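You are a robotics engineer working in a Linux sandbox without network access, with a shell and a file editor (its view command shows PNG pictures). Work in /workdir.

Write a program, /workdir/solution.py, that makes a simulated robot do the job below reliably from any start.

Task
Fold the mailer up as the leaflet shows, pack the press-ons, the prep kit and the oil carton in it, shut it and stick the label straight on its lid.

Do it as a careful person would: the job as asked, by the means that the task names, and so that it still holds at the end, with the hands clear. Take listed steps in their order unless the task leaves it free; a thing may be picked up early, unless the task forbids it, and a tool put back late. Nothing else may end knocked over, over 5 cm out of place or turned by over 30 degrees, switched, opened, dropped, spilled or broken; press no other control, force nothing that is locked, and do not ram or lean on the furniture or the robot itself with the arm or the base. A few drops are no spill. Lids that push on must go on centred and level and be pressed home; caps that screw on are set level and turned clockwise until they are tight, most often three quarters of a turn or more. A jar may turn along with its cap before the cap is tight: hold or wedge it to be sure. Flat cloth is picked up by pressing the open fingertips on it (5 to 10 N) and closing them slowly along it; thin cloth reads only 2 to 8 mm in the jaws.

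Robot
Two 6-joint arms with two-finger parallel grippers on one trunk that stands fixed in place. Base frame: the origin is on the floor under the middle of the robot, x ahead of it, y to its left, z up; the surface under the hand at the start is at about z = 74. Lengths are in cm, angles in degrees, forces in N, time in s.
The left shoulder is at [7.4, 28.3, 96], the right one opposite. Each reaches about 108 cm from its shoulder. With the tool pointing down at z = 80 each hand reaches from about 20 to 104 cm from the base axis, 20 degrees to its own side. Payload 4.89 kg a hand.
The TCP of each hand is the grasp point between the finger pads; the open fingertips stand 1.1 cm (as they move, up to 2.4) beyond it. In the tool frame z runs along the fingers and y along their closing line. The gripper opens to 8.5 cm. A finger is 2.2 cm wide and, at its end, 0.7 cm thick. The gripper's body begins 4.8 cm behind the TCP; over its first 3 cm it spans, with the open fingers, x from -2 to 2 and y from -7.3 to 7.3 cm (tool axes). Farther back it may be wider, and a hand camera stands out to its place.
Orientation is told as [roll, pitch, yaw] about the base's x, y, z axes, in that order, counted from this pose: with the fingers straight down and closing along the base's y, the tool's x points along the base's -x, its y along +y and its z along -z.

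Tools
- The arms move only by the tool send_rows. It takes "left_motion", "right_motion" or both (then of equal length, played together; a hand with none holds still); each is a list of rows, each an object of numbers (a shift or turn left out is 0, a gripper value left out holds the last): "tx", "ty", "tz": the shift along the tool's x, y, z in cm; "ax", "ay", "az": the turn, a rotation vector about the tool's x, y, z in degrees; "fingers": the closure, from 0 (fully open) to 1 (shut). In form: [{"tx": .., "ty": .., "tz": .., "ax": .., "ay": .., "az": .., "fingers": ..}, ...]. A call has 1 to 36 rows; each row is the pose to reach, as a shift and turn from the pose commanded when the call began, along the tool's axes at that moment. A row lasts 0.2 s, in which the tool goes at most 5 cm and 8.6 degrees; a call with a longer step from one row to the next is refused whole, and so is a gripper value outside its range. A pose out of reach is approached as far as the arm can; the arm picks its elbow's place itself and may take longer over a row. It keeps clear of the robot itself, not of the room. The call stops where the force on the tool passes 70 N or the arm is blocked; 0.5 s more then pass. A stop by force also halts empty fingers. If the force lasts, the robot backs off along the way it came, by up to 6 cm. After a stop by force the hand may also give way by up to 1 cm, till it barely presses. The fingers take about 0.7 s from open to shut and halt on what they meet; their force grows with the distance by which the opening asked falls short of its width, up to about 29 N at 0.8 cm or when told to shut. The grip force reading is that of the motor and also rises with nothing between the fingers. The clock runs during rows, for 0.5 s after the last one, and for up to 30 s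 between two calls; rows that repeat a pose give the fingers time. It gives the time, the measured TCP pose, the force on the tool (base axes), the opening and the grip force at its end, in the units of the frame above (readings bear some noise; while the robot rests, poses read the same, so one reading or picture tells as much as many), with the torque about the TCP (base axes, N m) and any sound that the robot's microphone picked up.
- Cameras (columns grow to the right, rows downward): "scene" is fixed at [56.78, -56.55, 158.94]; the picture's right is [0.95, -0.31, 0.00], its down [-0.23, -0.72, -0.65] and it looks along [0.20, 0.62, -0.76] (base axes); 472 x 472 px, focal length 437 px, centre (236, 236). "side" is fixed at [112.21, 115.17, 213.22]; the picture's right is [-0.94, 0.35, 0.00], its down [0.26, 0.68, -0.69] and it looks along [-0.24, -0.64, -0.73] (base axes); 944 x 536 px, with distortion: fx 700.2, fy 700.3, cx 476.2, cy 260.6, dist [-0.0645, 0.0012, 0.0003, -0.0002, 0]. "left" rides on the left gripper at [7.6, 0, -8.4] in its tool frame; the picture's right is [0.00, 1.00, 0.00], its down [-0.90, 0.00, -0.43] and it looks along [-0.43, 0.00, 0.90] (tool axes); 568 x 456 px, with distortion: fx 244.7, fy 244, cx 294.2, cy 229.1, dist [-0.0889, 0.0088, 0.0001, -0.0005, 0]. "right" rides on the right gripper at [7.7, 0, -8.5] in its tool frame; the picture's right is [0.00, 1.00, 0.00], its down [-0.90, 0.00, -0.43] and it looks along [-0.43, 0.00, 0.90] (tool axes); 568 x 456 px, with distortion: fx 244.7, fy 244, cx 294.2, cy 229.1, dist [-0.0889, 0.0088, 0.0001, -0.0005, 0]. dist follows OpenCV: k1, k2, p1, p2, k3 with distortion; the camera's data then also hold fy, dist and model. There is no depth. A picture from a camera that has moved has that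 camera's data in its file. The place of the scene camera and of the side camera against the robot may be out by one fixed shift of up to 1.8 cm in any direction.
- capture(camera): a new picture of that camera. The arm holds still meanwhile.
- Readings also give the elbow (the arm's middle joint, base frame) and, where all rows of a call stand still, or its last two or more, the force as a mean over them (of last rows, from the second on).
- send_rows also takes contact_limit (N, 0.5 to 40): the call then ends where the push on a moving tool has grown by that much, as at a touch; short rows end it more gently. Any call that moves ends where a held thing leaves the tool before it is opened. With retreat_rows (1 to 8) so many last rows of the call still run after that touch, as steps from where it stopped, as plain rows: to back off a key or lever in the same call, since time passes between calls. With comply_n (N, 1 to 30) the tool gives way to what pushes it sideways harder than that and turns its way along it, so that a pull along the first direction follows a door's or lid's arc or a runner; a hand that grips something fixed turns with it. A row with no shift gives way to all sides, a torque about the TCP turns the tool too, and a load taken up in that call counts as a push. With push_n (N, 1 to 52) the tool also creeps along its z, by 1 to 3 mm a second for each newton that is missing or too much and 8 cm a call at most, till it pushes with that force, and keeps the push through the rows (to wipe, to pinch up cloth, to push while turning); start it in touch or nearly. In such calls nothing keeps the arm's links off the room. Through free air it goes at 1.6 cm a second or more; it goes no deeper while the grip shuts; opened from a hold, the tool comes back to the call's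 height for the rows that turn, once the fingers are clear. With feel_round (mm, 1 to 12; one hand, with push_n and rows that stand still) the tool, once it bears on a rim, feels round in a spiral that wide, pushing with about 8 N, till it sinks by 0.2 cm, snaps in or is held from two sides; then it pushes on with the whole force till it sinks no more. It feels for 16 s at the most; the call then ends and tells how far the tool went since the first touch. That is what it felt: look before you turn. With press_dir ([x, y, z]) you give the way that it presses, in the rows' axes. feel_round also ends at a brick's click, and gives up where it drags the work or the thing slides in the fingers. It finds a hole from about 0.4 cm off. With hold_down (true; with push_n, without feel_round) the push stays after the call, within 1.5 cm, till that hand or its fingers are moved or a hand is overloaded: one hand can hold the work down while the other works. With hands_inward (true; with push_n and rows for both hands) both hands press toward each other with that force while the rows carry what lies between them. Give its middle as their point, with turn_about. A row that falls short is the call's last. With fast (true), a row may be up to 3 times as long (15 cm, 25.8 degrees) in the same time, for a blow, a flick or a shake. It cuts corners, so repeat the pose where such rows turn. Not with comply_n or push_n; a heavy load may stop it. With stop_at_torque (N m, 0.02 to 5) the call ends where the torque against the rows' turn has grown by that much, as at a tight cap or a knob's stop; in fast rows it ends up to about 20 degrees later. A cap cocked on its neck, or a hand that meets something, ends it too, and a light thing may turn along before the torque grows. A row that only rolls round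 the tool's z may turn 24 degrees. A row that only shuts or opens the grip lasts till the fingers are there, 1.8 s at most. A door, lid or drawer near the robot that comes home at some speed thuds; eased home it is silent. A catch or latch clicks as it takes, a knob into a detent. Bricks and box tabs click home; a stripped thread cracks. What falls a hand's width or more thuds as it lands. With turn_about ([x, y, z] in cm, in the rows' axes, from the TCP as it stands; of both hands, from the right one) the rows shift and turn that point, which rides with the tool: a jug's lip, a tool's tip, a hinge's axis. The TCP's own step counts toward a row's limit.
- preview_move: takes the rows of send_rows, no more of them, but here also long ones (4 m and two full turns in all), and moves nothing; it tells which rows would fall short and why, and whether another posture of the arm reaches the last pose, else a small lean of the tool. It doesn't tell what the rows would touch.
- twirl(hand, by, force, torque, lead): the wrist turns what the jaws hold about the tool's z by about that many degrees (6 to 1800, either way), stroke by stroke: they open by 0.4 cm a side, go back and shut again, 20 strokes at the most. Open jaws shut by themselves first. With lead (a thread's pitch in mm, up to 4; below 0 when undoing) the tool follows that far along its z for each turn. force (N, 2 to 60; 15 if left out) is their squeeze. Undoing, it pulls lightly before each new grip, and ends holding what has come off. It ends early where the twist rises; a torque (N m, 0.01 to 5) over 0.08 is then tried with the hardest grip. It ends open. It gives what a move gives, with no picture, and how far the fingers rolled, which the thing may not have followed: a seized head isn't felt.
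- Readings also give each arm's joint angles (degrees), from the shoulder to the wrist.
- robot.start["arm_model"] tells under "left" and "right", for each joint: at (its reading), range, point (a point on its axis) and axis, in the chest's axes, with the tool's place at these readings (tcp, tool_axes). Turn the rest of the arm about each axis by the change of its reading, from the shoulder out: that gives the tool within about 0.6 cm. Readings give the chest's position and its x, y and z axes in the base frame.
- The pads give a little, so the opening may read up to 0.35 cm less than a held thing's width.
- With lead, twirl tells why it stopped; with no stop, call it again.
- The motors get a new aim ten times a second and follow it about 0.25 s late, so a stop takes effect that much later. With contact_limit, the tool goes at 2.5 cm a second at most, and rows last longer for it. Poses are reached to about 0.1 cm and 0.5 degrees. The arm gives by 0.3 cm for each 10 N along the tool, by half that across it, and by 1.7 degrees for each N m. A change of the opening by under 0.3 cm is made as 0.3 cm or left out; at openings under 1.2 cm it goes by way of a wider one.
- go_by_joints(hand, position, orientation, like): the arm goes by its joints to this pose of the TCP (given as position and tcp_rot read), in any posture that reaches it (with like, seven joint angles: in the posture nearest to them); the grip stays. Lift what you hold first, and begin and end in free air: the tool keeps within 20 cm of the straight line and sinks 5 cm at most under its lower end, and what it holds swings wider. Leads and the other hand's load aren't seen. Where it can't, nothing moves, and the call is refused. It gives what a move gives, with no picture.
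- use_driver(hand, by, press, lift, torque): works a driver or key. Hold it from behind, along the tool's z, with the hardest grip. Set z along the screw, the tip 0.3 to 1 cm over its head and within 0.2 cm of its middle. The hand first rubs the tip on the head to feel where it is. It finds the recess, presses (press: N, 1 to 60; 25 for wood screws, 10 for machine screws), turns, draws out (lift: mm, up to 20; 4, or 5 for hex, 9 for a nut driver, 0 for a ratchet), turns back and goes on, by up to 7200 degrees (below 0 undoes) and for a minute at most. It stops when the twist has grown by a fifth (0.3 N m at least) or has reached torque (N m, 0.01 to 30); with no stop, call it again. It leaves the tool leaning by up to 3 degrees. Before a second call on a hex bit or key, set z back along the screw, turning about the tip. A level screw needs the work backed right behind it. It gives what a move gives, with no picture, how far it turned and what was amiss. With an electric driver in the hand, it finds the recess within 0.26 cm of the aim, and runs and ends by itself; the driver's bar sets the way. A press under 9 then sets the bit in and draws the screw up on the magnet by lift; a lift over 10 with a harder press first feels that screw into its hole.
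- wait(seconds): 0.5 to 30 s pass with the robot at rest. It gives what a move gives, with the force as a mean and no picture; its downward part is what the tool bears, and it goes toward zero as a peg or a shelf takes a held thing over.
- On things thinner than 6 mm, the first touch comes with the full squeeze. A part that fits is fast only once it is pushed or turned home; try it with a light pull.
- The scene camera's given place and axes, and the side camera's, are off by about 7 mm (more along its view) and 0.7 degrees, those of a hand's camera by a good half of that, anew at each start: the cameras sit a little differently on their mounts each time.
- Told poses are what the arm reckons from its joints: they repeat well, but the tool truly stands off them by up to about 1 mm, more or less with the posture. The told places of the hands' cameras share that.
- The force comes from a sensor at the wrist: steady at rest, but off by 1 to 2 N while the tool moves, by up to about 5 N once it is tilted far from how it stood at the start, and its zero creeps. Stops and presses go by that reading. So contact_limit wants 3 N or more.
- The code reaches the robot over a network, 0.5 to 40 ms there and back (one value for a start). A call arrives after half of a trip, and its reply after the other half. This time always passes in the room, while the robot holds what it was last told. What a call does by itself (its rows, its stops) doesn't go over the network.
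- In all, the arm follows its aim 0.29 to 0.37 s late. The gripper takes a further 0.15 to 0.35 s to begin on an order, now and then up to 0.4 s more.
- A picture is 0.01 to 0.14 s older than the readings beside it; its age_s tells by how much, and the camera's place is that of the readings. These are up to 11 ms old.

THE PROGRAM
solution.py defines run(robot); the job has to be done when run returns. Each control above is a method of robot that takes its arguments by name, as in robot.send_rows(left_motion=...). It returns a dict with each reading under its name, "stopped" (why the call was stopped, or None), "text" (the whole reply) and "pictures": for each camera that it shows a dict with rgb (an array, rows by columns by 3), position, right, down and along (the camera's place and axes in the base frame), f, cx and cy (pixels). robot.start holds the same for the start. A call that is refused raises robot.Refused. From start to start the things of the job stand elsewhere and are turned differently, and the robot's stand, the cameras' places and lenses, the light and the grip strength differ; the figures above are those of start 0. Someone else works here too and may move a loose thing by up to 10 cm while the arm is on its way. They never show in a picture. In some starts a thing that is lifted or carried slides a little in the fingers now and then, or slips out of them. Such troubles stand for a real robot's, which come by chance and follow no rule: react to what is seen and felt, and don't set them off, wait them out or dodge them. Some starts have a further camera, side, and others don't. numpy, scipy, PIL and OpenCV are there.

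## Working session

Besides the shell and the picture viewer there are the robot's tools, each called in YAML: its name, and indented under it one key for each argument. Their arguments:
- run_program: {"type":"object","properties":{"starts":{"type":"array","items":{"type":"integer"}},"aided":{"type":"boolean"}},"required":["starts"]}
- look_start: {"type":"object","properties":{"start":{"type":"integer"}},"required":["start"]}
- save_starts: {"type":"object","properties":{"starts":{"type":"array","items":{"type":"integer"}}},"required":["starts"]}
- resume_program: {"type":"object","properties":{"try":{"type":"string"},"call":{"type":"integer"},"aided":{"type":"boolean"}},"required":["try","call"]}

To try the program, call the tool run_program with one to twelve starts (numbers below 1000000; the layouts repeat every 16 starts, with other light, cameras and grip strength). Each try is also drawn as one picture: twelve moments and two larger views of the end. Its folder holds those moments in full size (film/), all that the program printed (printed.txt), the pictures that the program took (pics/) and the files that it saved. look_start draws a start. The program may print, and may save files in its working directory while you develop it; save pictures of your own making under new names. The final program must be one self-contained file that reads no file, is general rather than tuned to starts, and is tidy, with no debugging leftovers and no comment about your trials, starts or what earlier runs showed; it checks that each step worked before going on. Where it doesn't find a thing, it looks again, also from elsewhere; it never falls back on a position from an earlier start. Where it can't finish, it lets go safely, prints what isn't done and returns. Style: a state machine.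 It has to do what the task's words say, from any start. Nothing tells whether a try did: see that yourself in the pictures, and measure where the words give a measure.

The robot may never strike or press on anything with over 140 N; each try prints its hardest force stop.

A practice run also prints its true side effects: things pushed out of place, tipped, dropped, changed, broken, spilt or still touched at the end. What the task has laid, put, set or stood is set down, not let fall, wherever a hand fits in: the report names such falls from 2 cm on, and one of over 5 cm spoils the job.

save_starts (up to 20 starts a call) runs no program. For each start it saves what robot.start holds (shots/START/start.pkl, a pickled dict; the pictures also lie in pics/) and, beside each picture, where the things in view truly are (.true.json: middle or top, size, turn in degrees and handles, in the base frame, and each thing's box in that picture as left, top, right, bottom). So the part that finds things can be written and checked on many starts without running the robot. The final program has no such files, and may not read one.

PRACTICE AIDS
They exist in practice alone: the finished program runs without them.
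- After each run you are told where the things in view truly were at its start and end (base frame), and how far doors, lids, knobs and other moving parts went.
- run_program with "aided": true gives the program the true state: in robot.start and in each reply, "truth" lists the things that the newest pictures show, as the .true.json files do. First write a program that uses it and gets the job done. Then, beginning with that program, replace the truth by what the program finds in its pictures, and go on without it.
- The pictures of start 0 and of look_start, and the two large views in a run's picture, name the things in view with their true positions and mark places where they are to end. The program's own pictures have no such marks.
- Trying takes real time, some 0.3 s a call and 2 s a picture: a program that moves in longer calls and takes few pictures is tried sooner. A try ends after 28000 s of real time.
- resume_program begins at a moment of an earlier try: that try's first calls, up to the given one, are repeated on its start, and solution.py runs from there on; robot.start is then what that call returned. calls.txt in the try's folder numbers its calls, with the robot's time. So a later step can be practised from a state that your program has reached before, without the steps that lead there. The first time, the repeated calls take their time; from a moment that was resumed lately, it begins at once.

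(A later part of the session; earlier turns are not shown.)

```bash
cd /workdir; ls; wc -l src/*.py solution.py; ls runs | tail -10
```

```text
__pycache__
dev
pics
runs
shots
solution.py
src
src_old
start0
v
   210 src/a_geom.py
    71 src/a_model.py
   363 src/a_sight.py
   150 src/b_hands.py
   292 src/c_fold.py
    85 src/d_pack.py
   153 src/e_shut.py
   457 src/f_job.py
  1872 solution.py
  3653 total
040_start6
041_start6
042_start6
043_start6
044_start6
045_start39
045_start42
045_start44
045_start46
046_start42
```

```bash
cd /workdir; cat src/a_geom.py src/a_model.py
```

```text
"""Fold a mailer box, pack it, shut it and label it, with two arms and their cameras."""
import collections
import itertools
import re

import numpy as np
import cv2
from scipy.spatial.distance import cdist
from scipy.spatial.transform import Rotation

# ---------------------------------------------------------------- geometry

TABLE = 74.0
OPEN = 8.53
SIDE = {"left": 1, "right": -1}
OTHER = {"left": "right", "right": "left"}
X, Y, Z = np.eye(3)
DOWN = np.diag([-1.0, 1.0, -1.0])


def vec(*values):
    return np.array(values, float)


def unit(v):
    return np.asarray(v, float) / np.linalg.norm(v)


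def sin(a):
    return np.sin(np.radians(a))


def cos(a):
    return np.cos(np.radians(a))


def wrap(a, period=360.0):
    return (a + period / 2) % period - period / 2


def rot(rotvec):
    """Rotation matrix of a rotation vector in degrees."""
    return cv2.Rodrigues(np.radians(np.asarray(rotvec, float)))[0]


def rotvec(R):
    return np.degrees(Rotation.from_matrix(R).as_rotvec())


def heading(v):
    return float(np.degrees(np.arctan2(v[1], v[0])))


def leaning(lean, towards):
    """The way the fingers point when the wrist leans by `lean` towards the heading `towards`."""
    return -vec(sin(lean) * cos(towards), sin(lean) * sin(towards), cos(lean))


def axes(along, camera):
    """Tool axes with the fingers `along` and the hand camera on the side `camera`."""
    z = unit(along)
    x = unit(camera - z * (z @ camera))
    return np.c_[x, np.cross(z, x), z]


def tip_length(width):
    """How far the fingertips stand beyond the TCP at this opening."""
    return np.sqrt(5.75 ** 2 - (3.7 - (OPEN - width) / 2) ** 2) - 3.3


class Pose:
    """A hand's pose: the point between its fingertips, its axes and its opening."""

    def __init__(self, tip, R, width=0.0):
        self.tip, self.R, self.width = np.array(tip, float), R, float(width)

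    @property
    def tcp(self):
        return self.tip - self.R[:, 2] * tip_length(self.width)

    def moved(self, shift):
        return Pose(self.tip + shift, self.R, self.width)

    def back(self, distance):
        return self.moved(-distance * self.R[:, 2])

    def opened(self, width):
        return Pose(self.tip, self.R, width)

    def turned(self, turn, about):
        Q = rot(turn)
        return Pose(about + Q @ (self.tip - about), Q @ self.R, self.width)

    def reach(self, direction):
        """How far the shut fingertips stand out from their middle in this direction."""
        return 1.1 * abs(self.R[:, 0] @ direction) + 0.75 * abs(self.R[:, 1] @ direction)


class Frame:
    """A place and a turn on the table; z counts from the table top."""

    def __init__(self, x, y, yaw):
        self.origin, self.yaw, self.R = vec(x, y, TABLE), float(wrap(yaw)), rot(yaw * Z)
        self.values = vec(x, y, self.yaw)

    def shifted(self, x, y, turn=0.0):
        return Frame(*self.point([x, y, 0])[:2], self.yaw + turn)

    def point(self, p):
        return self.origin + np.asarray(p, float) @ self.R.T

    def local(self, p):
        return (np.asarray(p, float) - self.origin) @ self.R

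    def spheres(self, local):
        return np.c_[self.point(local[:, :3]), local[:, 3]]

    def pose(self, local):
        return Pose(self.point(local.tip), self.R @ local.R, local.width)


# ---------------------------------------------------------------- arm model

UPPER_ARM, FOREARM, WRIST_OFFSET, WRIST, TOOL = 42.5, 39.2, 13.4, 10.0, 24.2
SHOULDER = {hand: vec(6, 42 * s, 96) for hand, s in SIDE.items()}


def solve_arm(hand, pose):
    """Joint angles and the shoulder, elbow and wrist points for a pose, or None out of reach."""
    s = SIDE[hand]
    base, z = SHOULDER[hand], pose.R[:, 2]
    wrist = pose.tcp - TOOL * z - base
    radius = np.hypot(wrist[0], wrist[1])
    if radius < WRIST_OFFSET + 5:
        return None
    pan = np.arctan2(wrist[1], wrist[0]) + s * np.arcsin(WRIST_OFFSET / radius)
    ahead = vec(np.cos(pan), np.sin(pan), 0)
    across = s * vec(ahead[1], -ahead[0], 0)
    link = s * np.cross(across, z)
    if np.linalg.norm(link) < 0.2:
        return None
    link = unit(link)
    end = wrist - WRIST * link
    x, y = end @ ahead, end[2]
    bend = (x * x + y * y - UPPER_ARM ** 2 - FOREARM ** 2) / (2 * UPPER_ARM * FOREARM)
    if abs(bend) > 1:
        return None
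    q3 = np.arccos(bend)
    q2 = np.arctan2(x, y) - np.arctan2(FOREARM * np.sin(q3), UPPER_ARM + FOREARM * bend)
    q4 = q2 + q3 + np.arctan2(link[2], link @ ahead)
    q6 = -s * np.arctan2(link @ pose.R[:, 1], -link @ pose.R[:, 0])
    joints = np.degrees([-s * pan, q2, q3, q4, np.arccos(z @ across), q6])
    elbow = base + UPPER_ARM * (np.sin(q2) * ahead + np.cos(q2) * Z)
    return joints, (base, elbow, base + end - WRIST_OFFSET * across, base + end, base + wrist)


def reach_margin(hand, pose):
    """Degrees left to the nearest joint limit, the table or the robot's beam; negative where the pose can't be taken."""
    arm = solve_arm(hand, pose)
    if arm is None:
        return -90.0
    q, wrist = arm[0], arm[1][2:]
    over_table = min(z - TABLE - 6.5 for _, _, z in wrist)
    off_beam = min(max(x - 25, z - 90) for x, _, z in wrist)
    return min(4 * over_table, 4 * off_beam, q[2] - 12, 157 - q[2], q[3] + 60, 265 - q[3], q[4] - 15, 165 - q[4],
               172 - abs(q[5]))


def spheres(hand, pose):
    """Rows of x, y, z, radius that cover a hand and its arm."""
    finger = pose.width / 2
    tool = vec([0, finger + 0.3, 0.6, 1.2], [0, -finger - 0.3, 0.6, 1.2], [0, finger + 1.2, -2.4, 1.8],
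               [0, -finger - 1.2, -2.4, 1.8], [0, 4.6, -6.5, 2.3], [0, -4.6, -6.5, 2.3], [0, 0, -7, 3.0],
               [0, 0, -11, 4.2], [-4.2, 0, -9.7, 2.4], [8.4, 0, -9.4, 2.3], [5.3, 0, -11, 1.5], [0, 0, -17, 4.4])
    tool[:, :3] = pose.tcp + tool[:, :3] @ pose.R.T
    arm = solve_arm(hand, pose)
    if arm is None:
        return tool
    _, elbow, first, second, third = arm[1]
    links = [elbow + u * (first - elbow) for u in np.linspace(0, 1, 7)] + [second, third]
    return np.vstack([tool, np.c_[links, np.full(len(links), 6.0)]])


def gap(a, b):
    """The least distance between two sets of spheres."""
    if not len(a) or not len(b):
        return np.inf
    return float((cdist(a[:, :3], b[:, :3]) - a[:, None, 3] - b[None, :, 3]).min())


def blend(a, b, u):
    return Pose(a.tip + u * (b.tip - a.tip), a.R @ rot(u * rotvec(a.R.T @ b.R)), a.width + u * (b.width - a.width))


def sweep(hand, a, b):
    """Poses along the straight line from a to b, rolling the way round that the wrist's range allows."""
    za, zb = a.R[:, 2], b.R[:, 2]
    cross = np.cross(za, zb)
    swing = np.degrees(np.arctan2(np.linalg.norm(cross), za @ zb)) * cross / max(np.linalg.norm(cross), 1e-9)
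    short = rotvec((rot(swing) @ a.R).T @ b.R)[2]
    ways = []
    for roll in (short, short - 360 * np.sign(short)):
        n = 1 + int(max(np.linalg.norm(b.tip - a.tip) / 4.2, np.hypot(np.linalg.norm(swing), roll) / 7.8))
        way = [Pose(a.tip + u * (b.tip - a.tip), rot(u * swing) @ a.R @ rot(u * roll * Z),
                    a.width + u * (b.width - a.width)) for u in np.arange(1, n + 1) / n]
        rolls = [arm[0][5] for arm in (solve_arm(hand, p) for p in [a] + way) if arm]
        if len(rolls) < 2 or np.abs(np.diff(rolls)).max() < 180:
            return way
        ways.append(way)
    return ways[0]


# ---------------------------------------------------------------- the mailer's shape
# Its frame: x to the right, y to the back, the origin under the middle of its floor.

BOARD = 0.3
FLOOR_X, FLOOR_Y = 9.33, 5.87
WALL, LID, TUCK = 6.5, 11.47, 5.95
EAR_X, WING_X = 9.0, 8.2
LID_Y = FLOOR_Y + WALL
TUCK_Y = LID_Y + LID


def oblong(x0, x1, y0, y1):
    return [(x0, y0), (x1, y0), (x1, y1), (x0, y1)]


def cut_blank():
    """Each panel's parent, a point on its crease, the way it reaches from there, and its flat outline."""
    tuck = [(7.7, TUCK_Y), (7.7, 27.7), (7.1, 29.1), (5.6, TUCK_Y + TUCK)]
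    blank = {"floor": (None, (0, 0), Y, oblong(-FLOOR_X, FLOOR_X, -FLOOR_Y, FLOOR_Y)),
             "front": ("floor", (0, -FLOOR_Y), -Y, oblong(-EAR_X, EAR_X, -LID_Y, -FLOOR_Y)),
             "back": ("floor", (0, FLOOR_Y), Y, oblong(-EAR_X, EAR_X, FLOOR_Y, LID_Y)),
             "lid": ("back", (0, LID_Y), Y, oblong(-WING_X, WING_X, LID_Y, TUCK_Y)),
             "tuck": ("lid", (0, TUCK_Y), Y, tuck + [(-x, y) for x, y in tuck[::-1]])}
    ear = [(EAR_X, 6.15), (14.1, 6.15), (14.5, 6.5), (14.5, 10.55), (12, 11.95), (EAR_X, 12.15)]
    wing = [(WING_X, 12.65), (9.5, 13.05), (11, 14), (12.5, 15.7), (13.75, 17.7), (13.75, 21.3), (WING_X, 23.3)]
    for side, s in (("left", -1), ("right", 1)):
        parts = {"front ear": ("front", EAR_X, [(x, -y) for x, y in ear]), "back ear": ("back", EAR_X, ear),
                 "wing": ("lid", WING_X, wing), "outer": ("floor", FLOOR_X, oblong(FLOOR_X, 15.84, -6.05, 6.05)),
                 "top": (side + " outer", 15.84, oblong(15.84, 16.51, -5.85, 5.85)),
                 "inner": (side + " top", 16.51, [(16.51, -5.65), (22.85, -5.35), (22.85, 5.35), (16.51, 5.65)])}
        for name, (parent, x, outline) in parts.items():
            blank[f"{side} {name}"] = (parent, (s * x, 0), s * X, [(s * x, y) for x, y in outline])
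    return blank


BLANK = cut_blank()
OUTLINES = {name: np.c_[outline, np.full(len(outline), BOARD / 2)] for name, (*_, outline) in BLANK.items()}


def fold(folds):
    """Each panel's turn and shift in the mailer's frame, with the creases at these angles."""
    placed = {}
    for name, (parent, crease, away, _) in BLANK.items():
        R, shift = placed.get(parent, (np.eye(3), np.zeros(3)))
        if folds.get(name):
            turn, at = rot(folds[name] * vec(away[1], -away[0], 0)), vec(*crease, BOARD / 2)
            R, shift = R @ turn, shift + R @ (at - turn @ at)
        placed[name] = R, shift
    return placed


def panels(frame, folds):
    """Each panel's corners in the base frame."""
    return {name: frame.point(OUTLINES[name] @ R.T + shift) for name, (R, shift) in fold(folds).items()}


def cover(corners, spacing=2.0, radius=0.5):
    """Spheres spread over a convex panel."""
    middle, points = corners.mean(0), []
    for a, b in zip(corners, np.roll(corners, -1, 0)):
        rim = np.linspace(a, b, 2 + int(np.linalg.norm(b - a) / spacing))[:-1]
        points += [middle + u * (rim - middle) for u in (1.0, 0.7, 0.35)]
    points = np.vstack(points + [middle])
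    return np.c_[points, np.full(len(points), radius)]


def mailer_spheres(frame, folds):
    points = np.vstack([cover(corners) for corners in panels(frame, folds).values()])
    return points[points[:, 2] > TABLE + 1]
```

```bash
cd /workdir; cat src/b_hands.py src/f_job.py
```

```text
# ---------------------------------------------------------------- moving the hands

class Failure(Exception):
    """A step could not be done."""


class Hands:
    """Both arms: keeps the poses last asked for, the latest readings and what has to be kept clear of."""

    def __init__(self, robot):
        self.robot, self.state = robot, robot.start
        self.aim = {hand: self.pose(hand) for hand in SIDE}
        self.load = {hand: None for hand in SIDE}
        self.obstacles = {}
        self.clicks = 0

    def read(self, reply):
        self.state = reply
        self.clicks += " ".join(re.findall(r"heard:[^.\n]*", reply["text"])).count("click")
        return reply

    def width(self, hand):
        return float(np.clip(self.state[hand + "_width"], 0, OPEN))

    def pose(self, hand):
        R = Rotation.from_euler("xyz", self.state[hand + "_tcp_rot"], degrees=True).as_matrix() @ DOWN
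        width = self.width(hand)
        return Pose(np.array(self.state[hand + "_position"]) + R[:, 2] * tip_length(width), R, width)

    def settle(self, hand):
        """Takes the measured pose as the one asked for."""
        now, width = self.pose(hand), self.aim[hand].width
        self.aim[hand] = Pose(now.tcp + now.R[:, 2] * tip_length(width), now.R, width)

    def move(self, hand, way, **options):
        return self.move_both({hand: way}, **options)

    def move_both(self, ways, step=3.0, turn=7.8, stay=0, **options):
        """Goes through the poses, at most `step` cm and `turn` degrees a row. Tells whether a touch ended it."""
        ways = {hand: [way] if isinstance(way, Pose) else list(way) for hand, way in ways.items()}
        rows, last = [], {hand: self.aim[hand] for hand in ways}
        for i in range(max(map(len, ways.values()))):
            goal = {hand: way[min(i, len(way) - 1)] for hand, way in ways.items()}
            n = max(1, *(int(np.ceil(max(np.linalg.norm(goal[h].tcp - last[h].tcp) / step,
                                         np.linalg.norm(rotvec(last[h].R.T @ goal[h].R)) / turn) - 1e-6))
                         for h in ways))
            rows += [{hand: blend(last[hand], goal[hand], j / n) for hand in ways} for j in range(1, n + 1)]
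            last = goal
        rows += rows[-1:] * stay
        while rows:
            part = rows[:36]
            motions = {hand + "_motion": [self._row(hand, row[hand]) for row in part] for hand in ways}
            try:
                reply = self.read(self.robot.send_rows(**motions, **options))
            except self.robot.Refused as refusal:
                raise Failure(str(refusal)) from refusal
            stopped = reply["stopped"] or " ".join(re.findall(r"\w+ hand out of reach.*", reply["text"]))
            number = re.search(r"in row (\d+)", stopped)
            count = min(int(number.group(1)), len(part)) if number else len(part)
            self.aim.update(part[count - 1])
            if stopped or "push_n" in options:
                for hand in ways:
                    self.settle(hand)
            if "as was asked" in stopped:
                return True
            if stopped and ("left the tool" not in stopped or any(self.load[hand] is not None for hand in ways)):
                raise Failure(stopped)
            rows = rows[count:]
            if stopped and rows:
                return self.move_both({hand: [row[hand] for row in rows] for hand in ways}, step, turn, **options)
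        return False

    def _row(self, hand, pose):
        start = self.aim[hand]
        closure = np.clip(1 - pose.width / OPEN, 0, 1)
        values = [*start.R.T @ (pose.tcp - start.tcp), *rotvec(start.R.T @ pose.R), closure]
        return dict(zip(("tx", "ty", "tz", "ax", "ay", "az", "fingers"), map(float, values)))

    def glide(self, hand, *poses, step=4.5):
        """A move through free air."""
        way, last = [], self.aim[hand]
        for pose in poses:
            way += sweep(hand, last, pose)
            last = pose
        self.move(hand, way, step=step)
        self.settle(hand)

    def clearance(self, hand, pose, obstacles):
        body = spheres(hand, pose)
        if self.load[hand] is not None:
            load = self.load[hand]
            body = np.vstack([body, np.c_[pose.tip + load[:, :3] @ pose.R.T, load[:, 3]]])
        return gap(body, obstacles)

    def surroundings(self, hand, without=()):
        things = [balls for name, balls in self.obstacles.items() if name not in without]
        return np.vstack([spheres(OTHER[hand], self.aim[OTHER[hand]]), *things])

    def route(self, hand, goal, height):
        """The lowest and shortest way to the goal, by way of `height` over the table, that keeps clear of all."""
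        now, around = self.aim[hand], self.surroundings(hand)
        wanted = min(2.0, self.clearance(hand, now, around) - 0.3, self.clearance(hand, goal, around) - 0.3)
        least, best = min(4.0, reach_margin(hand, now) - 1, reach_margin(hand, goal) - 1), None
        for top in TABLE + vec(height, *(h for h in (14, 20, 29, 36) if h > height)):
            a, b = (p.moved(Z * max(0, top - p.tip[2])) for p in (now, goal))
            turning = [a] + sweep(hand, a, b)
            half = turning[len(turning) // 2]
            near = min(a.tip[0], b.tip[0]) - 10
            corners = [[], [(b.tip[0], a.tip[1])], [(a.tip[0], b.tip[1])], [(near, a.tip[1]), (near, b.tip[1])]]
            for via, R in [(via, R) for via in corners for R in ((half.R, b.R, a.R) if via else (a.R,))]:
                stops = [now, a] + [Pose([x, y, half.tip[2]], R, b.width) for x, y in via] + [b, goal]
                way = [p for first, second in zip(stops, stops[1:]) for p in sweep(hand, first, second)]
                score = min(min(self.clearance(hand, p, around) - wanted, reach_margin(hand, p) - least) for p in way)
                if score >= 0:
                    return stops[1:]
                if best is None or score > best[0]:
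                    best = score, stops[1:]
        print(f'   ROUTE {hand} poor {best[0]:.1f} to {np.round(goal.tip)}')  #D
        return best[1]

    def travel(self, hand, goal, height=12.0):
        goal = goal if self.load[hand] is None else goal.opened(self.aim[hand].width)
        self.glide(hand, *self.route(hand, goal, height))

    def withdraw(self, hand, distance):
        """Backs the hand off along its fingers."""
        self.glide(hand, self.aim[hand].back(distance), step=2.5)

    def lift(self, hand, distance, step=1.5):
        self.glide(hand, self.aim[hand].moved(distance * Z), step=step)

    def grip(self, hand, width):
        """Opens or shuts the fingers, keeping their tips at the same depth. Gives the opening reached."""
        goal = self.aim[hand].opened(width)
        n = 1 + int(abs(width - self.aim[hand].width) / 1.5)
        self.move(hand, [blend(self.aim[hand], goal, j / n) for j in range(1, n + 1)], stay=3)
        return self.width(hand)

    def touch(self, hand, goal, force=4.0, step=0.25):
        """Goes towards the goal till the hand meets something. Tells whether it did."""
        return self.move(hand, goal, step=step, contact_limit=force)

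    def push(self, hand, direction, force, way=None, **options):
        aim = self.aim[hand]
        self.move(hand, way or aim, push_n=force, press_dir=[float(v) for v in aim.R.T @ direction], **options)

    def hold_down(self, hand, force):
        self.push(hand, -Z, force, stay=4, hold_down=True)


# ---------------------------------------------------------------- the job

ATTEMPTS = 5
EARS = {hand: [f"{hand} front ear", f"{hand} back ear"] for hand in SIDE}
SIDE_WALL = {hand: [f"{hand} outer", f"{hand} top", f"{hand} inner"] for hand in SIDE}


def apart(a, b):
    return float(np.linalg.norm(a.origin - b.origin))


def askew(a, b, period=360.0):
    return abs(wrap(a.yaw - b.yaw, period))


class Job:
    """What is known of the work, and one method for each state; each gives the name of the next state."""

    def __init__(self, robot):
        self.hands = Hands(robot)
        self.mounts = {hand: np.zeros(6) for hand in SIDE}
        self.table = self.leaflet = self.label = self.box = self.bench = self.carried = None
        self.folds, self.goods = dict.fromkeys(BLANK, 0.0), {}
        self.locked, self.brought, self.packed = [], [], []

    # -- looking

    def view(self, hand):
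        return View(hand, self.hands.robot.capture(camera=hand)["pictures"][hand], self.mounts)

    def overview(self, x, y, lean=0.0):
        """Pictures of the table by both hands from high up."""
        for hand, s in SIDE.items():
            self.hands.travel(hand, Pose([x, s * y, TABLE + 40], axes(leaning(lean, 180), -X), OPEN), 30)
        return [self.view(hand) for hand in SIDE]

    def overviews(self, shift=0.0):
        near = self.table[0]
        return self.overview(near + 14, 26 + shift) + self.overview(min(near + 36, 86) - shift / 2, 22 + shift, 8)

    def seek(self, what, find, views=()):
        """Looks for something in the pictures at hand, then in new ones from several places."""
        for views in itertools.chain([views], map(self.overviews, (0, 12, 24))):
            found = find(views) if views else None
            if found:
                return found
        raise Failure(f"the {what} can't be found")

    def free_table(self):
        """The cells of the table that aren't under the leaflet or the mailer's floor."""
        under = self.leaflet.local(np.dstack([GRID, GRID[..., :1]]))
        hidden = (under[..., 1] > -1) & (np.abs(under[..., 0]) < 23 + under[..., 1])
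        return on_table(self.table, 1) & ~hidden & ~within(self.box, 7.5)

    def note_box(self, box, **folds):
        self.box = box
        self.folds.update(folds)
        self.hands.obstacles["mailer"] = mailer_spheres(box, self.folds)

    def note_good(self, name, place):
        self.goods[name] = place
        self.hands.obstacles[name] = good_spheres(name, place)

    def note_label(self, label):
        self.label = label
        self.hands.obstacles["feeder"] = feeder_spheres(label)

    def seek_good(self, name, views=()):
        allowed = self.free_table() & ~within(self.label, 9)
        self.note_good(name, self.seek(name, lambda views: find_good(views, name, allowed), views))

    def seek_label(self, views=()):
        self.note_label(self.seek("label", lambda views: find_label(views, self.free_table()), views))

    def look(self, *creases):
        """Finds the mailer anew, and the angles of these creases. Gives the pictures."""
        walls, ears = [name for name in creases if "ear" not in name], [name for name in creases if "ear" in name]
        for attempt in range(3):
            bench = Frame(min(self.box.origin[0], 76), self.box.origin[1], -90)
            for hand, s in SIDE.items():
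                self.hands.travel(hand, bench.pose(Pose([-s * 16.5, 4, 28], from_side(-s, 40), 3.0)), 14)
            views = [self.view(hand) for hand in SIDE]
            found = find_mailer(views, self.box, self.folds, walls, 0.55 - 0.05 * attempt)
            if found is None:
                dump(self, 'lost', 2, creases=creases); print('   LOST', LAST['quality'])  #D
                found = search_mailer(views, self.folds, walls)
            found = found or self.seek("mailer", lambda views: search_mailer(views, self.folds, walls))
            self.note_box(found[0], **found[1])
            if apart(self.box, bench) < 6 or self.box.origin[0] > 76:
                break
        self.note_box(self.box, **{ear: find_ear(views, self.box, self.folds, ear) for ear in ears})
        seen(self, views, creases)  #D
        return views

    # -- making room

    def choose_bench(self):
        """The place to work at: within reach of both hands, with room for the right one beside the feeder."""
        H, x = self.hands, np.clip(self.table[0] + 17, 60, 65)
        for y in np.arange(0, 20):
            bench = Frame(x, y, -90)
            circle = vec([*Frame(self.table[0] + 17, y, -90).point(PIVOT), 26.5])
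            if min(H.clearance("right", bench.pose(beside_panel(1)), H.obstacles["feeder"]) - 1.5,
                   gap(circle, H.obstacles["feeder"])) > 0:
                break
        return bench

    def flat_place(self):
        """Where the flat blank's front wall juts out over the table's edge."""
        return Frame(self.table[0] + 8.7, self.bench.origin[1], -90)

    def open_place(self):
        """Where the back wall is raised: as near the bench as the leaflet lets the flat lid lie."""
        return Frame(min(self.table[0] + 17, self.bench.origin[0]), self.bench.origin[1], -90)

    def lies_ready(self):
        x, y, turn = self.box.values - self.flat_place().values
        return abs(x) < 1.7 and abs(y) < 3 and abs(turn) < 6

    def turning_way(self):
        """The way for the dragging fingers, which near its end goes beyond the goal since the blank lags."""
        goal, obstacles = self.flat_place(), self.hands.obstacles
        if askew(self.box, goal) < 30:
            beyond = np.clip((goal.values - self.box.values) * (0.9 / FOLLOWING - 1), vec(-3, -3, -12), vec(3, 3, 12))
            goal = Frame(*goal.values + beyond)
        return plan_turn(self.box, goal, np.vstack([obstacles["feeder"], obstacles["leaflet"]]))

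    def work_space(self):
        """Spheres over all that the mailer and the left hand will sweep near the table."""
        frames = self.turning_way()[::2] + [self.flat_place(), self.open_place(), self.bench]
        hand = [(x, y, 0, 1.5) for x in (-29, -24, -18) for y in range(-12, 32, 3)]
        hand += [(x, -0.5, 0, 1.5) for x in (-32, -35, -38)]
        return np.vstack([frame.spheres(FLAT_BLANK) for frame in frames] + [self.bench.spheres(vec(*hand))])

    def parking_place(self, name, space):
        """The nearest place for one of the goods that is out of the work's way and apart from the others."""
        H, (near, _, left), now = self.hands, self.table, self.goods[name]
        others = np.vstack([H.obstacles[other] for other in self.goods if other != name])
        places = [Frame(x, y, yaw) for x in np.arange(near + 5, 96, 2) for y in np.arange(left - 5, 15, -2)
                  for yaw in (now.yaw, 0, 90, 180, -90)]
        places.sort(key=lambda place: apart(place, now) + askew(place, now) / 6)
        for margin in (3.0, 1.5):
            for place in places:
                balls = good_spheres(name, place)
                if (balls[:, 0].min() > near + 3 and balls[:, 1].max() < left - 3 and gap(balls, others) > margin + 1.5
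                        and gap(balls, space) > margin and grasp_room(H, name, place) > margin / 2):
                    return place
        raise Failure(f"there is no room to put the {name} aside")

    def fetch(self, name):
        """Looks at one of the goods from above and picks it up. Gives the hand's tilt."""
        H = self.hands
        if H.load["left"] is not None:
            raise Failure("the left hand isn't free")
        for _ in range(5):
            expected, tilt = handiest(H, name, self.goods[name])
            H.travel("left", expected.pose(over_good(tilt)), 13)
            place = find_good([self.view("left")], name, within(expected, 14) & self.free_table())
            if place is None:
                dump(self, 'nogood', 1, name=name); print('NOT SEEN', name)  #D
                self.seek_good(name)
                continue
            place = place if askew(place, expected) < 90 else place.shifted(0, 0, 180)
            self.note_good(name, place)
            if apart(place, expected) < 2.5 and askew(place, expected) < 20:
                seen_good(self, name); print('   tilt', tilt) if tilt != UPRIGHT else 0  #D
                self.carried = name, tilt
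                pick(H, name, place, tilt)
                return tilt
            print('MOVED', name, np.round(expected.values), np.round(place.values))  #D
        raise Failure(f"the {name} can't be picked up")

    def put_aside(self, place):
        """Sets what the left hand carries down on the table."""
        H, (name, (_, pitch)) = self.hands, self.carried
        set_down(H, name, place.pose(grasp(name, (0, pitch))), 2.5)
        self.note_good(name, place)

    def bring(self, goal, distance=3.0):
        """Slides the mailer to the goal by its front wall, if it stands far from there."""
        for _ in range(3):
            if apart(self.box, goal) < distance and askew(self.box, goal) < 7:
                return
            pinch = wall_pinch(2.5, self.folds["front"], 20, -1)
            take_card(self.hands, "right", self.box.pose(pinch))
            slide(self.hands, "right", self.box, goal, pinch)
            self.note_box(goal)
            leave_card(self.hands, "right")
            self.look(*(["lid"] if self.locked else ["front", "back"]))
        raise Failure("the mailer doesn't follow the hand")

    def let_go(self):
        """Frees both hands after a step has failed; what the left one carries is set down first, the label is kept."""
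        H = self.hands
        for hand in SIDE:
            H.settle(hand)
            try:
                if hand == "left" and H.load[hand] is not None:
                    name = self.carried[0]
                    if H.width(hand) > GOODS[name][1] - 0.6:
                        self.put_aside(self.goods[name])
                        continue
                    self.note_good(name, Frame(*H.aim[hand].tip[:2], heading(H.aim[hand].R[:, 0])))
                    H.load[hand] = None
                if H.load[hand] is None and H.aim[hand].tip[2] < TABLE + 26:
                    H.move(hand, H.aim[hand].moved(0.4 * Z).opened(np.clip(H.width(hand) + 1, 2.5, OPEN)), stay=3)
                    H.withdraw(hand, 7)
            except Failure as failure:
                print(f"letting go: {failure}")

    # -- the states

    def survey(self):
        H = self.hands
        for x, y in ((54, 30), (66, 20), (48, 40)):
            views = self.overview(x, y)
            self.table = find_table(views)
            if self.table:
                break
        else:
            raise Failure("the table can't be found")
        views += self.overviews()
        box = self.seek("flat mailer", find_blank, views)
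        middle, close = box.point(PIVOT), []
        for hand, s in SIDE.items():
            for lean, camera in ((20, s * Y), (0, -s * Y)):
                H.travel(hand, Pose(middle + vec(-3, 9 * s, 32), axes(leaning(lean, 90 * s), camera), OPEN), 32)
                close.append(self.view(hand))
            H.travel(hand, Pose([middle[0] - 8, middle[1] + 38 * s, TABLE + 32], DOWN, OPEN), 32)
        box = calibrate(views + close, box, self.mounts)
        if box is None:
            dump(self, 'nocal', 10)  #D
            raise Failure("the pictures of the flat mailer don't agree")
        self.note_box(box)
        self.leaflet = self.seek("leaflet", lambda views: find_leaflet(views, self.table), views)
        H.obstacles["leaflet"] = cover(leaflet_face(self.leaflet.shifted(0, 1))[0], 2.5, 1.3)
        self.seek_label(views)
        for name in GOODS:
            self.seek_good(name, views)
        self.bench = self.choose_bench()
        seen_all(self, views + close)  #D
        return "make room"

    def make_room(self):
        """Moves the goods out of the way of the folding."""
        H, space, before = self.hands, self.work_space(), self.box
        while in_the_way := [name for name, place in self.goods.items() if gap(good_spheres(name, place), space) < 1]:
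            name = max(in_the_way, key=lambda name: grasp_room(H, name, handiest(H, name, self.goods[name])[0]))
            self.fetch(name)
            self.put_aside(self.parking_place(name, space))
        self.look()
        return "turn blank" if apart(self.box, before) < 2 and askew(self.box, before) < 5 else "make room"

    def turn_blank(self):
        """Turns the flat blank till its front wall faces the robot."""
        for _ in range(9):
            if self.lies_ready():
                return "front wall"
            self.note_box(drag(self.hands, self.turning_way(), self.table[0]))
            self.look()
        raise Failure("the blank doesn't follow the fingers")

    def front_wall(self):
        if self.folds["front"] < 25 and not self.lies_ready():
            return "make room"
        if self.folds["front"] < 66:
            raise_front_wall(self.hands, self.box, self.folds["front"])
            self.note_box(self.box, front=76)
            self.look("front")
        if self.folds["front"] < 66:
            raise Failure("the front wall doesn't stand")
        return "back wall"

    def back_wall(self):
        H = self.hands
        if self.folds["back"] < 72:
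            self.bring(self.open_place())
            if self.folds["back"] < 45:
                raise_back_wall(H, self.box, self.folds["front"])
                self.note_box(self.box, back=67)
            else:
                pin_right_side(H, self.box)
            overfold_back_wall(H, self.box, self.folds["back"] - 6)
            self.note_box(self.box, back=86)
            self.look("front", "back", "lid")
        if self.folds["back"] < 72:
            raise Failure("the back wall doesn't stand")
        return "ears"

    def ears(self):
        H = self.hands
        for hand in SIDE:
            if any(self.folds[ear] < 70 for ear in EARS[hand]):
                self.bring(self.bench)
                steady_front_wall(H, OTHER[hand], self.box, self.folds["front"])
                for ear, end, wall in zip(EARS[hand], (-1, 1), (90, self.folds["back"] - 3)):
                    if self.folds[ear] < 70:
                        fold_flap(H, hand, self.box, end, wall, EAR_X, 2.0)
                        self.note_box(self.box, **{ear: 88})
                leave_card(H, OTHER[hand])
                self.look("front", "back", *EARS[hand])
                if any(self.folds[ear] < 70 for ear in EARS[hand]):
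                    raise Failure(f"a {hand} ear doesn't stay folded")
        return "sides"

    def sides(self):
        H = self.hands
        for hand in SIDE:
            if hand not in self.locked:
                self.bring(self.bench)
                pinch = steady_front_wall(H, OTHER[hand], self.box, self.folds["front"])
                roll_side(H, hand, self.box, pinch, 9.5 if self.locked else 23)
                self.note_box(self.box, front=90, back=90, **dict.fromkeys(SIDE_WALL[hand], 90))
                if not lock_side(H, hand, self.box):
                    raise Failure(f"the {hand} side wall's tabs didn't click home")
                self.locked.append(hand)
                leave_card(H, OTHER[hand])
                self.look("lid")
        return "pack"

    def pack(self):
        H = self.hands
        for name in GOODS:
            if name not in self.brought or (name not in self.packed and not self.is_packed(name)):
                self.bring(self.bench, 4.0)
                if self.fetch(name) != UPRIGHT:
                    self.put_aside(self.parking_place(name, H.obstacles["mailer"] + vec(0, 0, 0, 9)))
                    self.fetch(name)
                self.brought.append(name)
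                stowed = self.box.pose(stowed_pose(name))
                beside = self.box.point(vec(-22, 0, 0)) + vec(0, 0, H.aim["left"].tip[2] - TABLE + 1)
                H.travel("left", Pose(beside, stowed.R), 2.5)
                H.travel("left", stowed.moved(8.5 * Z), 8)
                seen_held(self, name)  #D
                set_down(H, name, stowed, 7.5, 0.7 * self.box.R[:, 1] if name == "press-ons" else None)
                if not self.is_packed(name):
                    raise Failure(f"the {name} isn't to be seen in the mailer")
        return "wings"

    def is_packed(self, name):
        score, _ = match_good(self.look("lid"), name, within(self.box, 6.5), STOWED[name][0][2])
        if score > 0.3:
            self.packed.append(name)
        print(f'  score {score:.2f}', end=''); seen_good(self, name)  #D
        return name in self.packed

    def wings(self):
        H = self.hands
        for hand in SIDE:
            wing = hand + " wing"
            if self.folds[wing] < 78:
                self.bring(self.bench, 4.0)
                steady_lid(H, OTHER[hand], self.box, self.folds["lid"], 0)
                fold_flap(H, hand, self.box, 1, 90, WING_X, 13.6)
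                self.note_box(self.box, **{wing: 90})
                leave_card(H, OTHER[hand])
                self.look("lid", wing)
                if self.folds[wing] < 78:
                    raise Failure(f"the {wing} doesn't stay folded")
        return "shut"

    def shut(self):
        H = self.hands
        if self.folds["lid"] < 84:
            if self.folds["lid"] < 10:
                self.bring(self.bench, 4.0)
            hold_box(H, self.box)
            if self.folds["tuck"] < 30:
                bend_tuck(H, self.box, self.folds["lid"], self.folds["tuck"])
                self.note_box(self.box, lid=0, tuck=46)
            tuck_in(H, self.box, self.folds["lid"], self.folds["tuck"])
            self.note_box(self.box, lid=90, tuck=90)
            H.lift("right", 3)
            self.look("lid", "tuck")
        if self.folds["lid"] < 84:
            raise Failure("the lid doesn't stay shut")
        return "take label"

    def take_label(self):
        H = self.hands
        if H.load["right"] is not None:
            return "stick label"
        for _ in range(4):
            expected = self.label
            H.travel("right", over_label(expected), 15)
            self.seek_label([self.view("right")])
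            if apart(self.label, expected) < 1.5 and askew(self.label, expected) < 10:
                seen_label(self)  #D
                peel_label(H, self.label)
                return "stick label"
        raise Failure("the label isn't seen at the same place twice")

    def stick(self):
        H = self.hands
        H.travel("right", laying(self.box, LABEL_SLOPE, lift=4), 15)
        H.travel("left", self.box.pose(Pose([0, 9, 23], axes(leaning(15, 180), -X), 3.0)), 20)
        views = [self.view("left")]
        held = find_held_label(views, H.pose("right"))
        seen_label(self, views, held)  #D
        if held is None:
            H.load["right"] = None
            raise Failure("the label isn't in the fingers")
        H.travel("left", dabbing(self.box, 2.8).moved(self.box.R @ vec(-12, 0, 8)), 14)
        stick_label(H, self.box, held)
        return "check"

    def check(self):
        label = find_stuck_label(self.look("lid"), self.box, LID_TOP)
        seen_label(self); print('  stuck', label and (np.round(self.box.local(label.origin), 2), askew(label, self.box, 180)))  #D
        if label is None:
            raise Failure("the label isn't to be seen on the lid")
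        if askew(label, self.box, 180) > 5:
            print(f"The label is askew by {askew(label, self.box, 180):.0f} degrees.")
        return "done"


# each state's method, the creases to look at again when it has failed, and the state to go on with then
STATES = {
    "survey": (Job.survey, None, "survey"),
    "make room": (Job.make_room, [], "make room"),
    "turn blank": (Job.turn_blank, [], "make room"),
    "front wall": (Job.front_wall, ["front"], "front wall"),
    "back wall": (Job.back_wall, ["front", "back", "lid"], "back wall"),
    "ears": (Job.ears, ["front", "back", *EARS["left"], *EARS["right"]], "ears"),
    "sides": (Job.sides, ["front", "back"], "sides"),
    "pack": (Job.pack, ["lid"], "pack"),
    "wings": (Job.wings, ["lid", "left wing", "right wing"], "wings"),
    "shut": (Job.shut, ["lid", "tuck"], "shut"),
    "take label": (Job.take_label, [], "take label"),
    "stick label": (Job.stick, [], "take label"),
    "check": (Job.check, None, "check"),
}


def run(robot):
    job, state, unsure, failures = Job(robot), "survey", None, collections.Counter()
    job, state, unsure = restore(job, state, unsure)  #D
    while state != "done":
        if not checkpoint(job, state, unsure): return  #D
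        step, creases, again = STATES[state]
        try:
            if unsure is not None:
                job.look(*unsure)
            state, unsure = step(job), None
        except Failure as failure:
            print(f"{state}: {failure}")
            say(job.hands, 'failed', job.box, 'lr'); snap(job.hands, 'scene', 'left', 'right')  #D
            if STRICT: return  #D
            job.let_go()
            failures[state] += 1
            if failures[state] >= ATTEMPTS:
                print("Not done:", ", ".join(list(STATES)[list(STATES).index(state):]))
                return
            state, unsure = again, creases
    print("The mailer is folded, packed, shut and labelled.")
```

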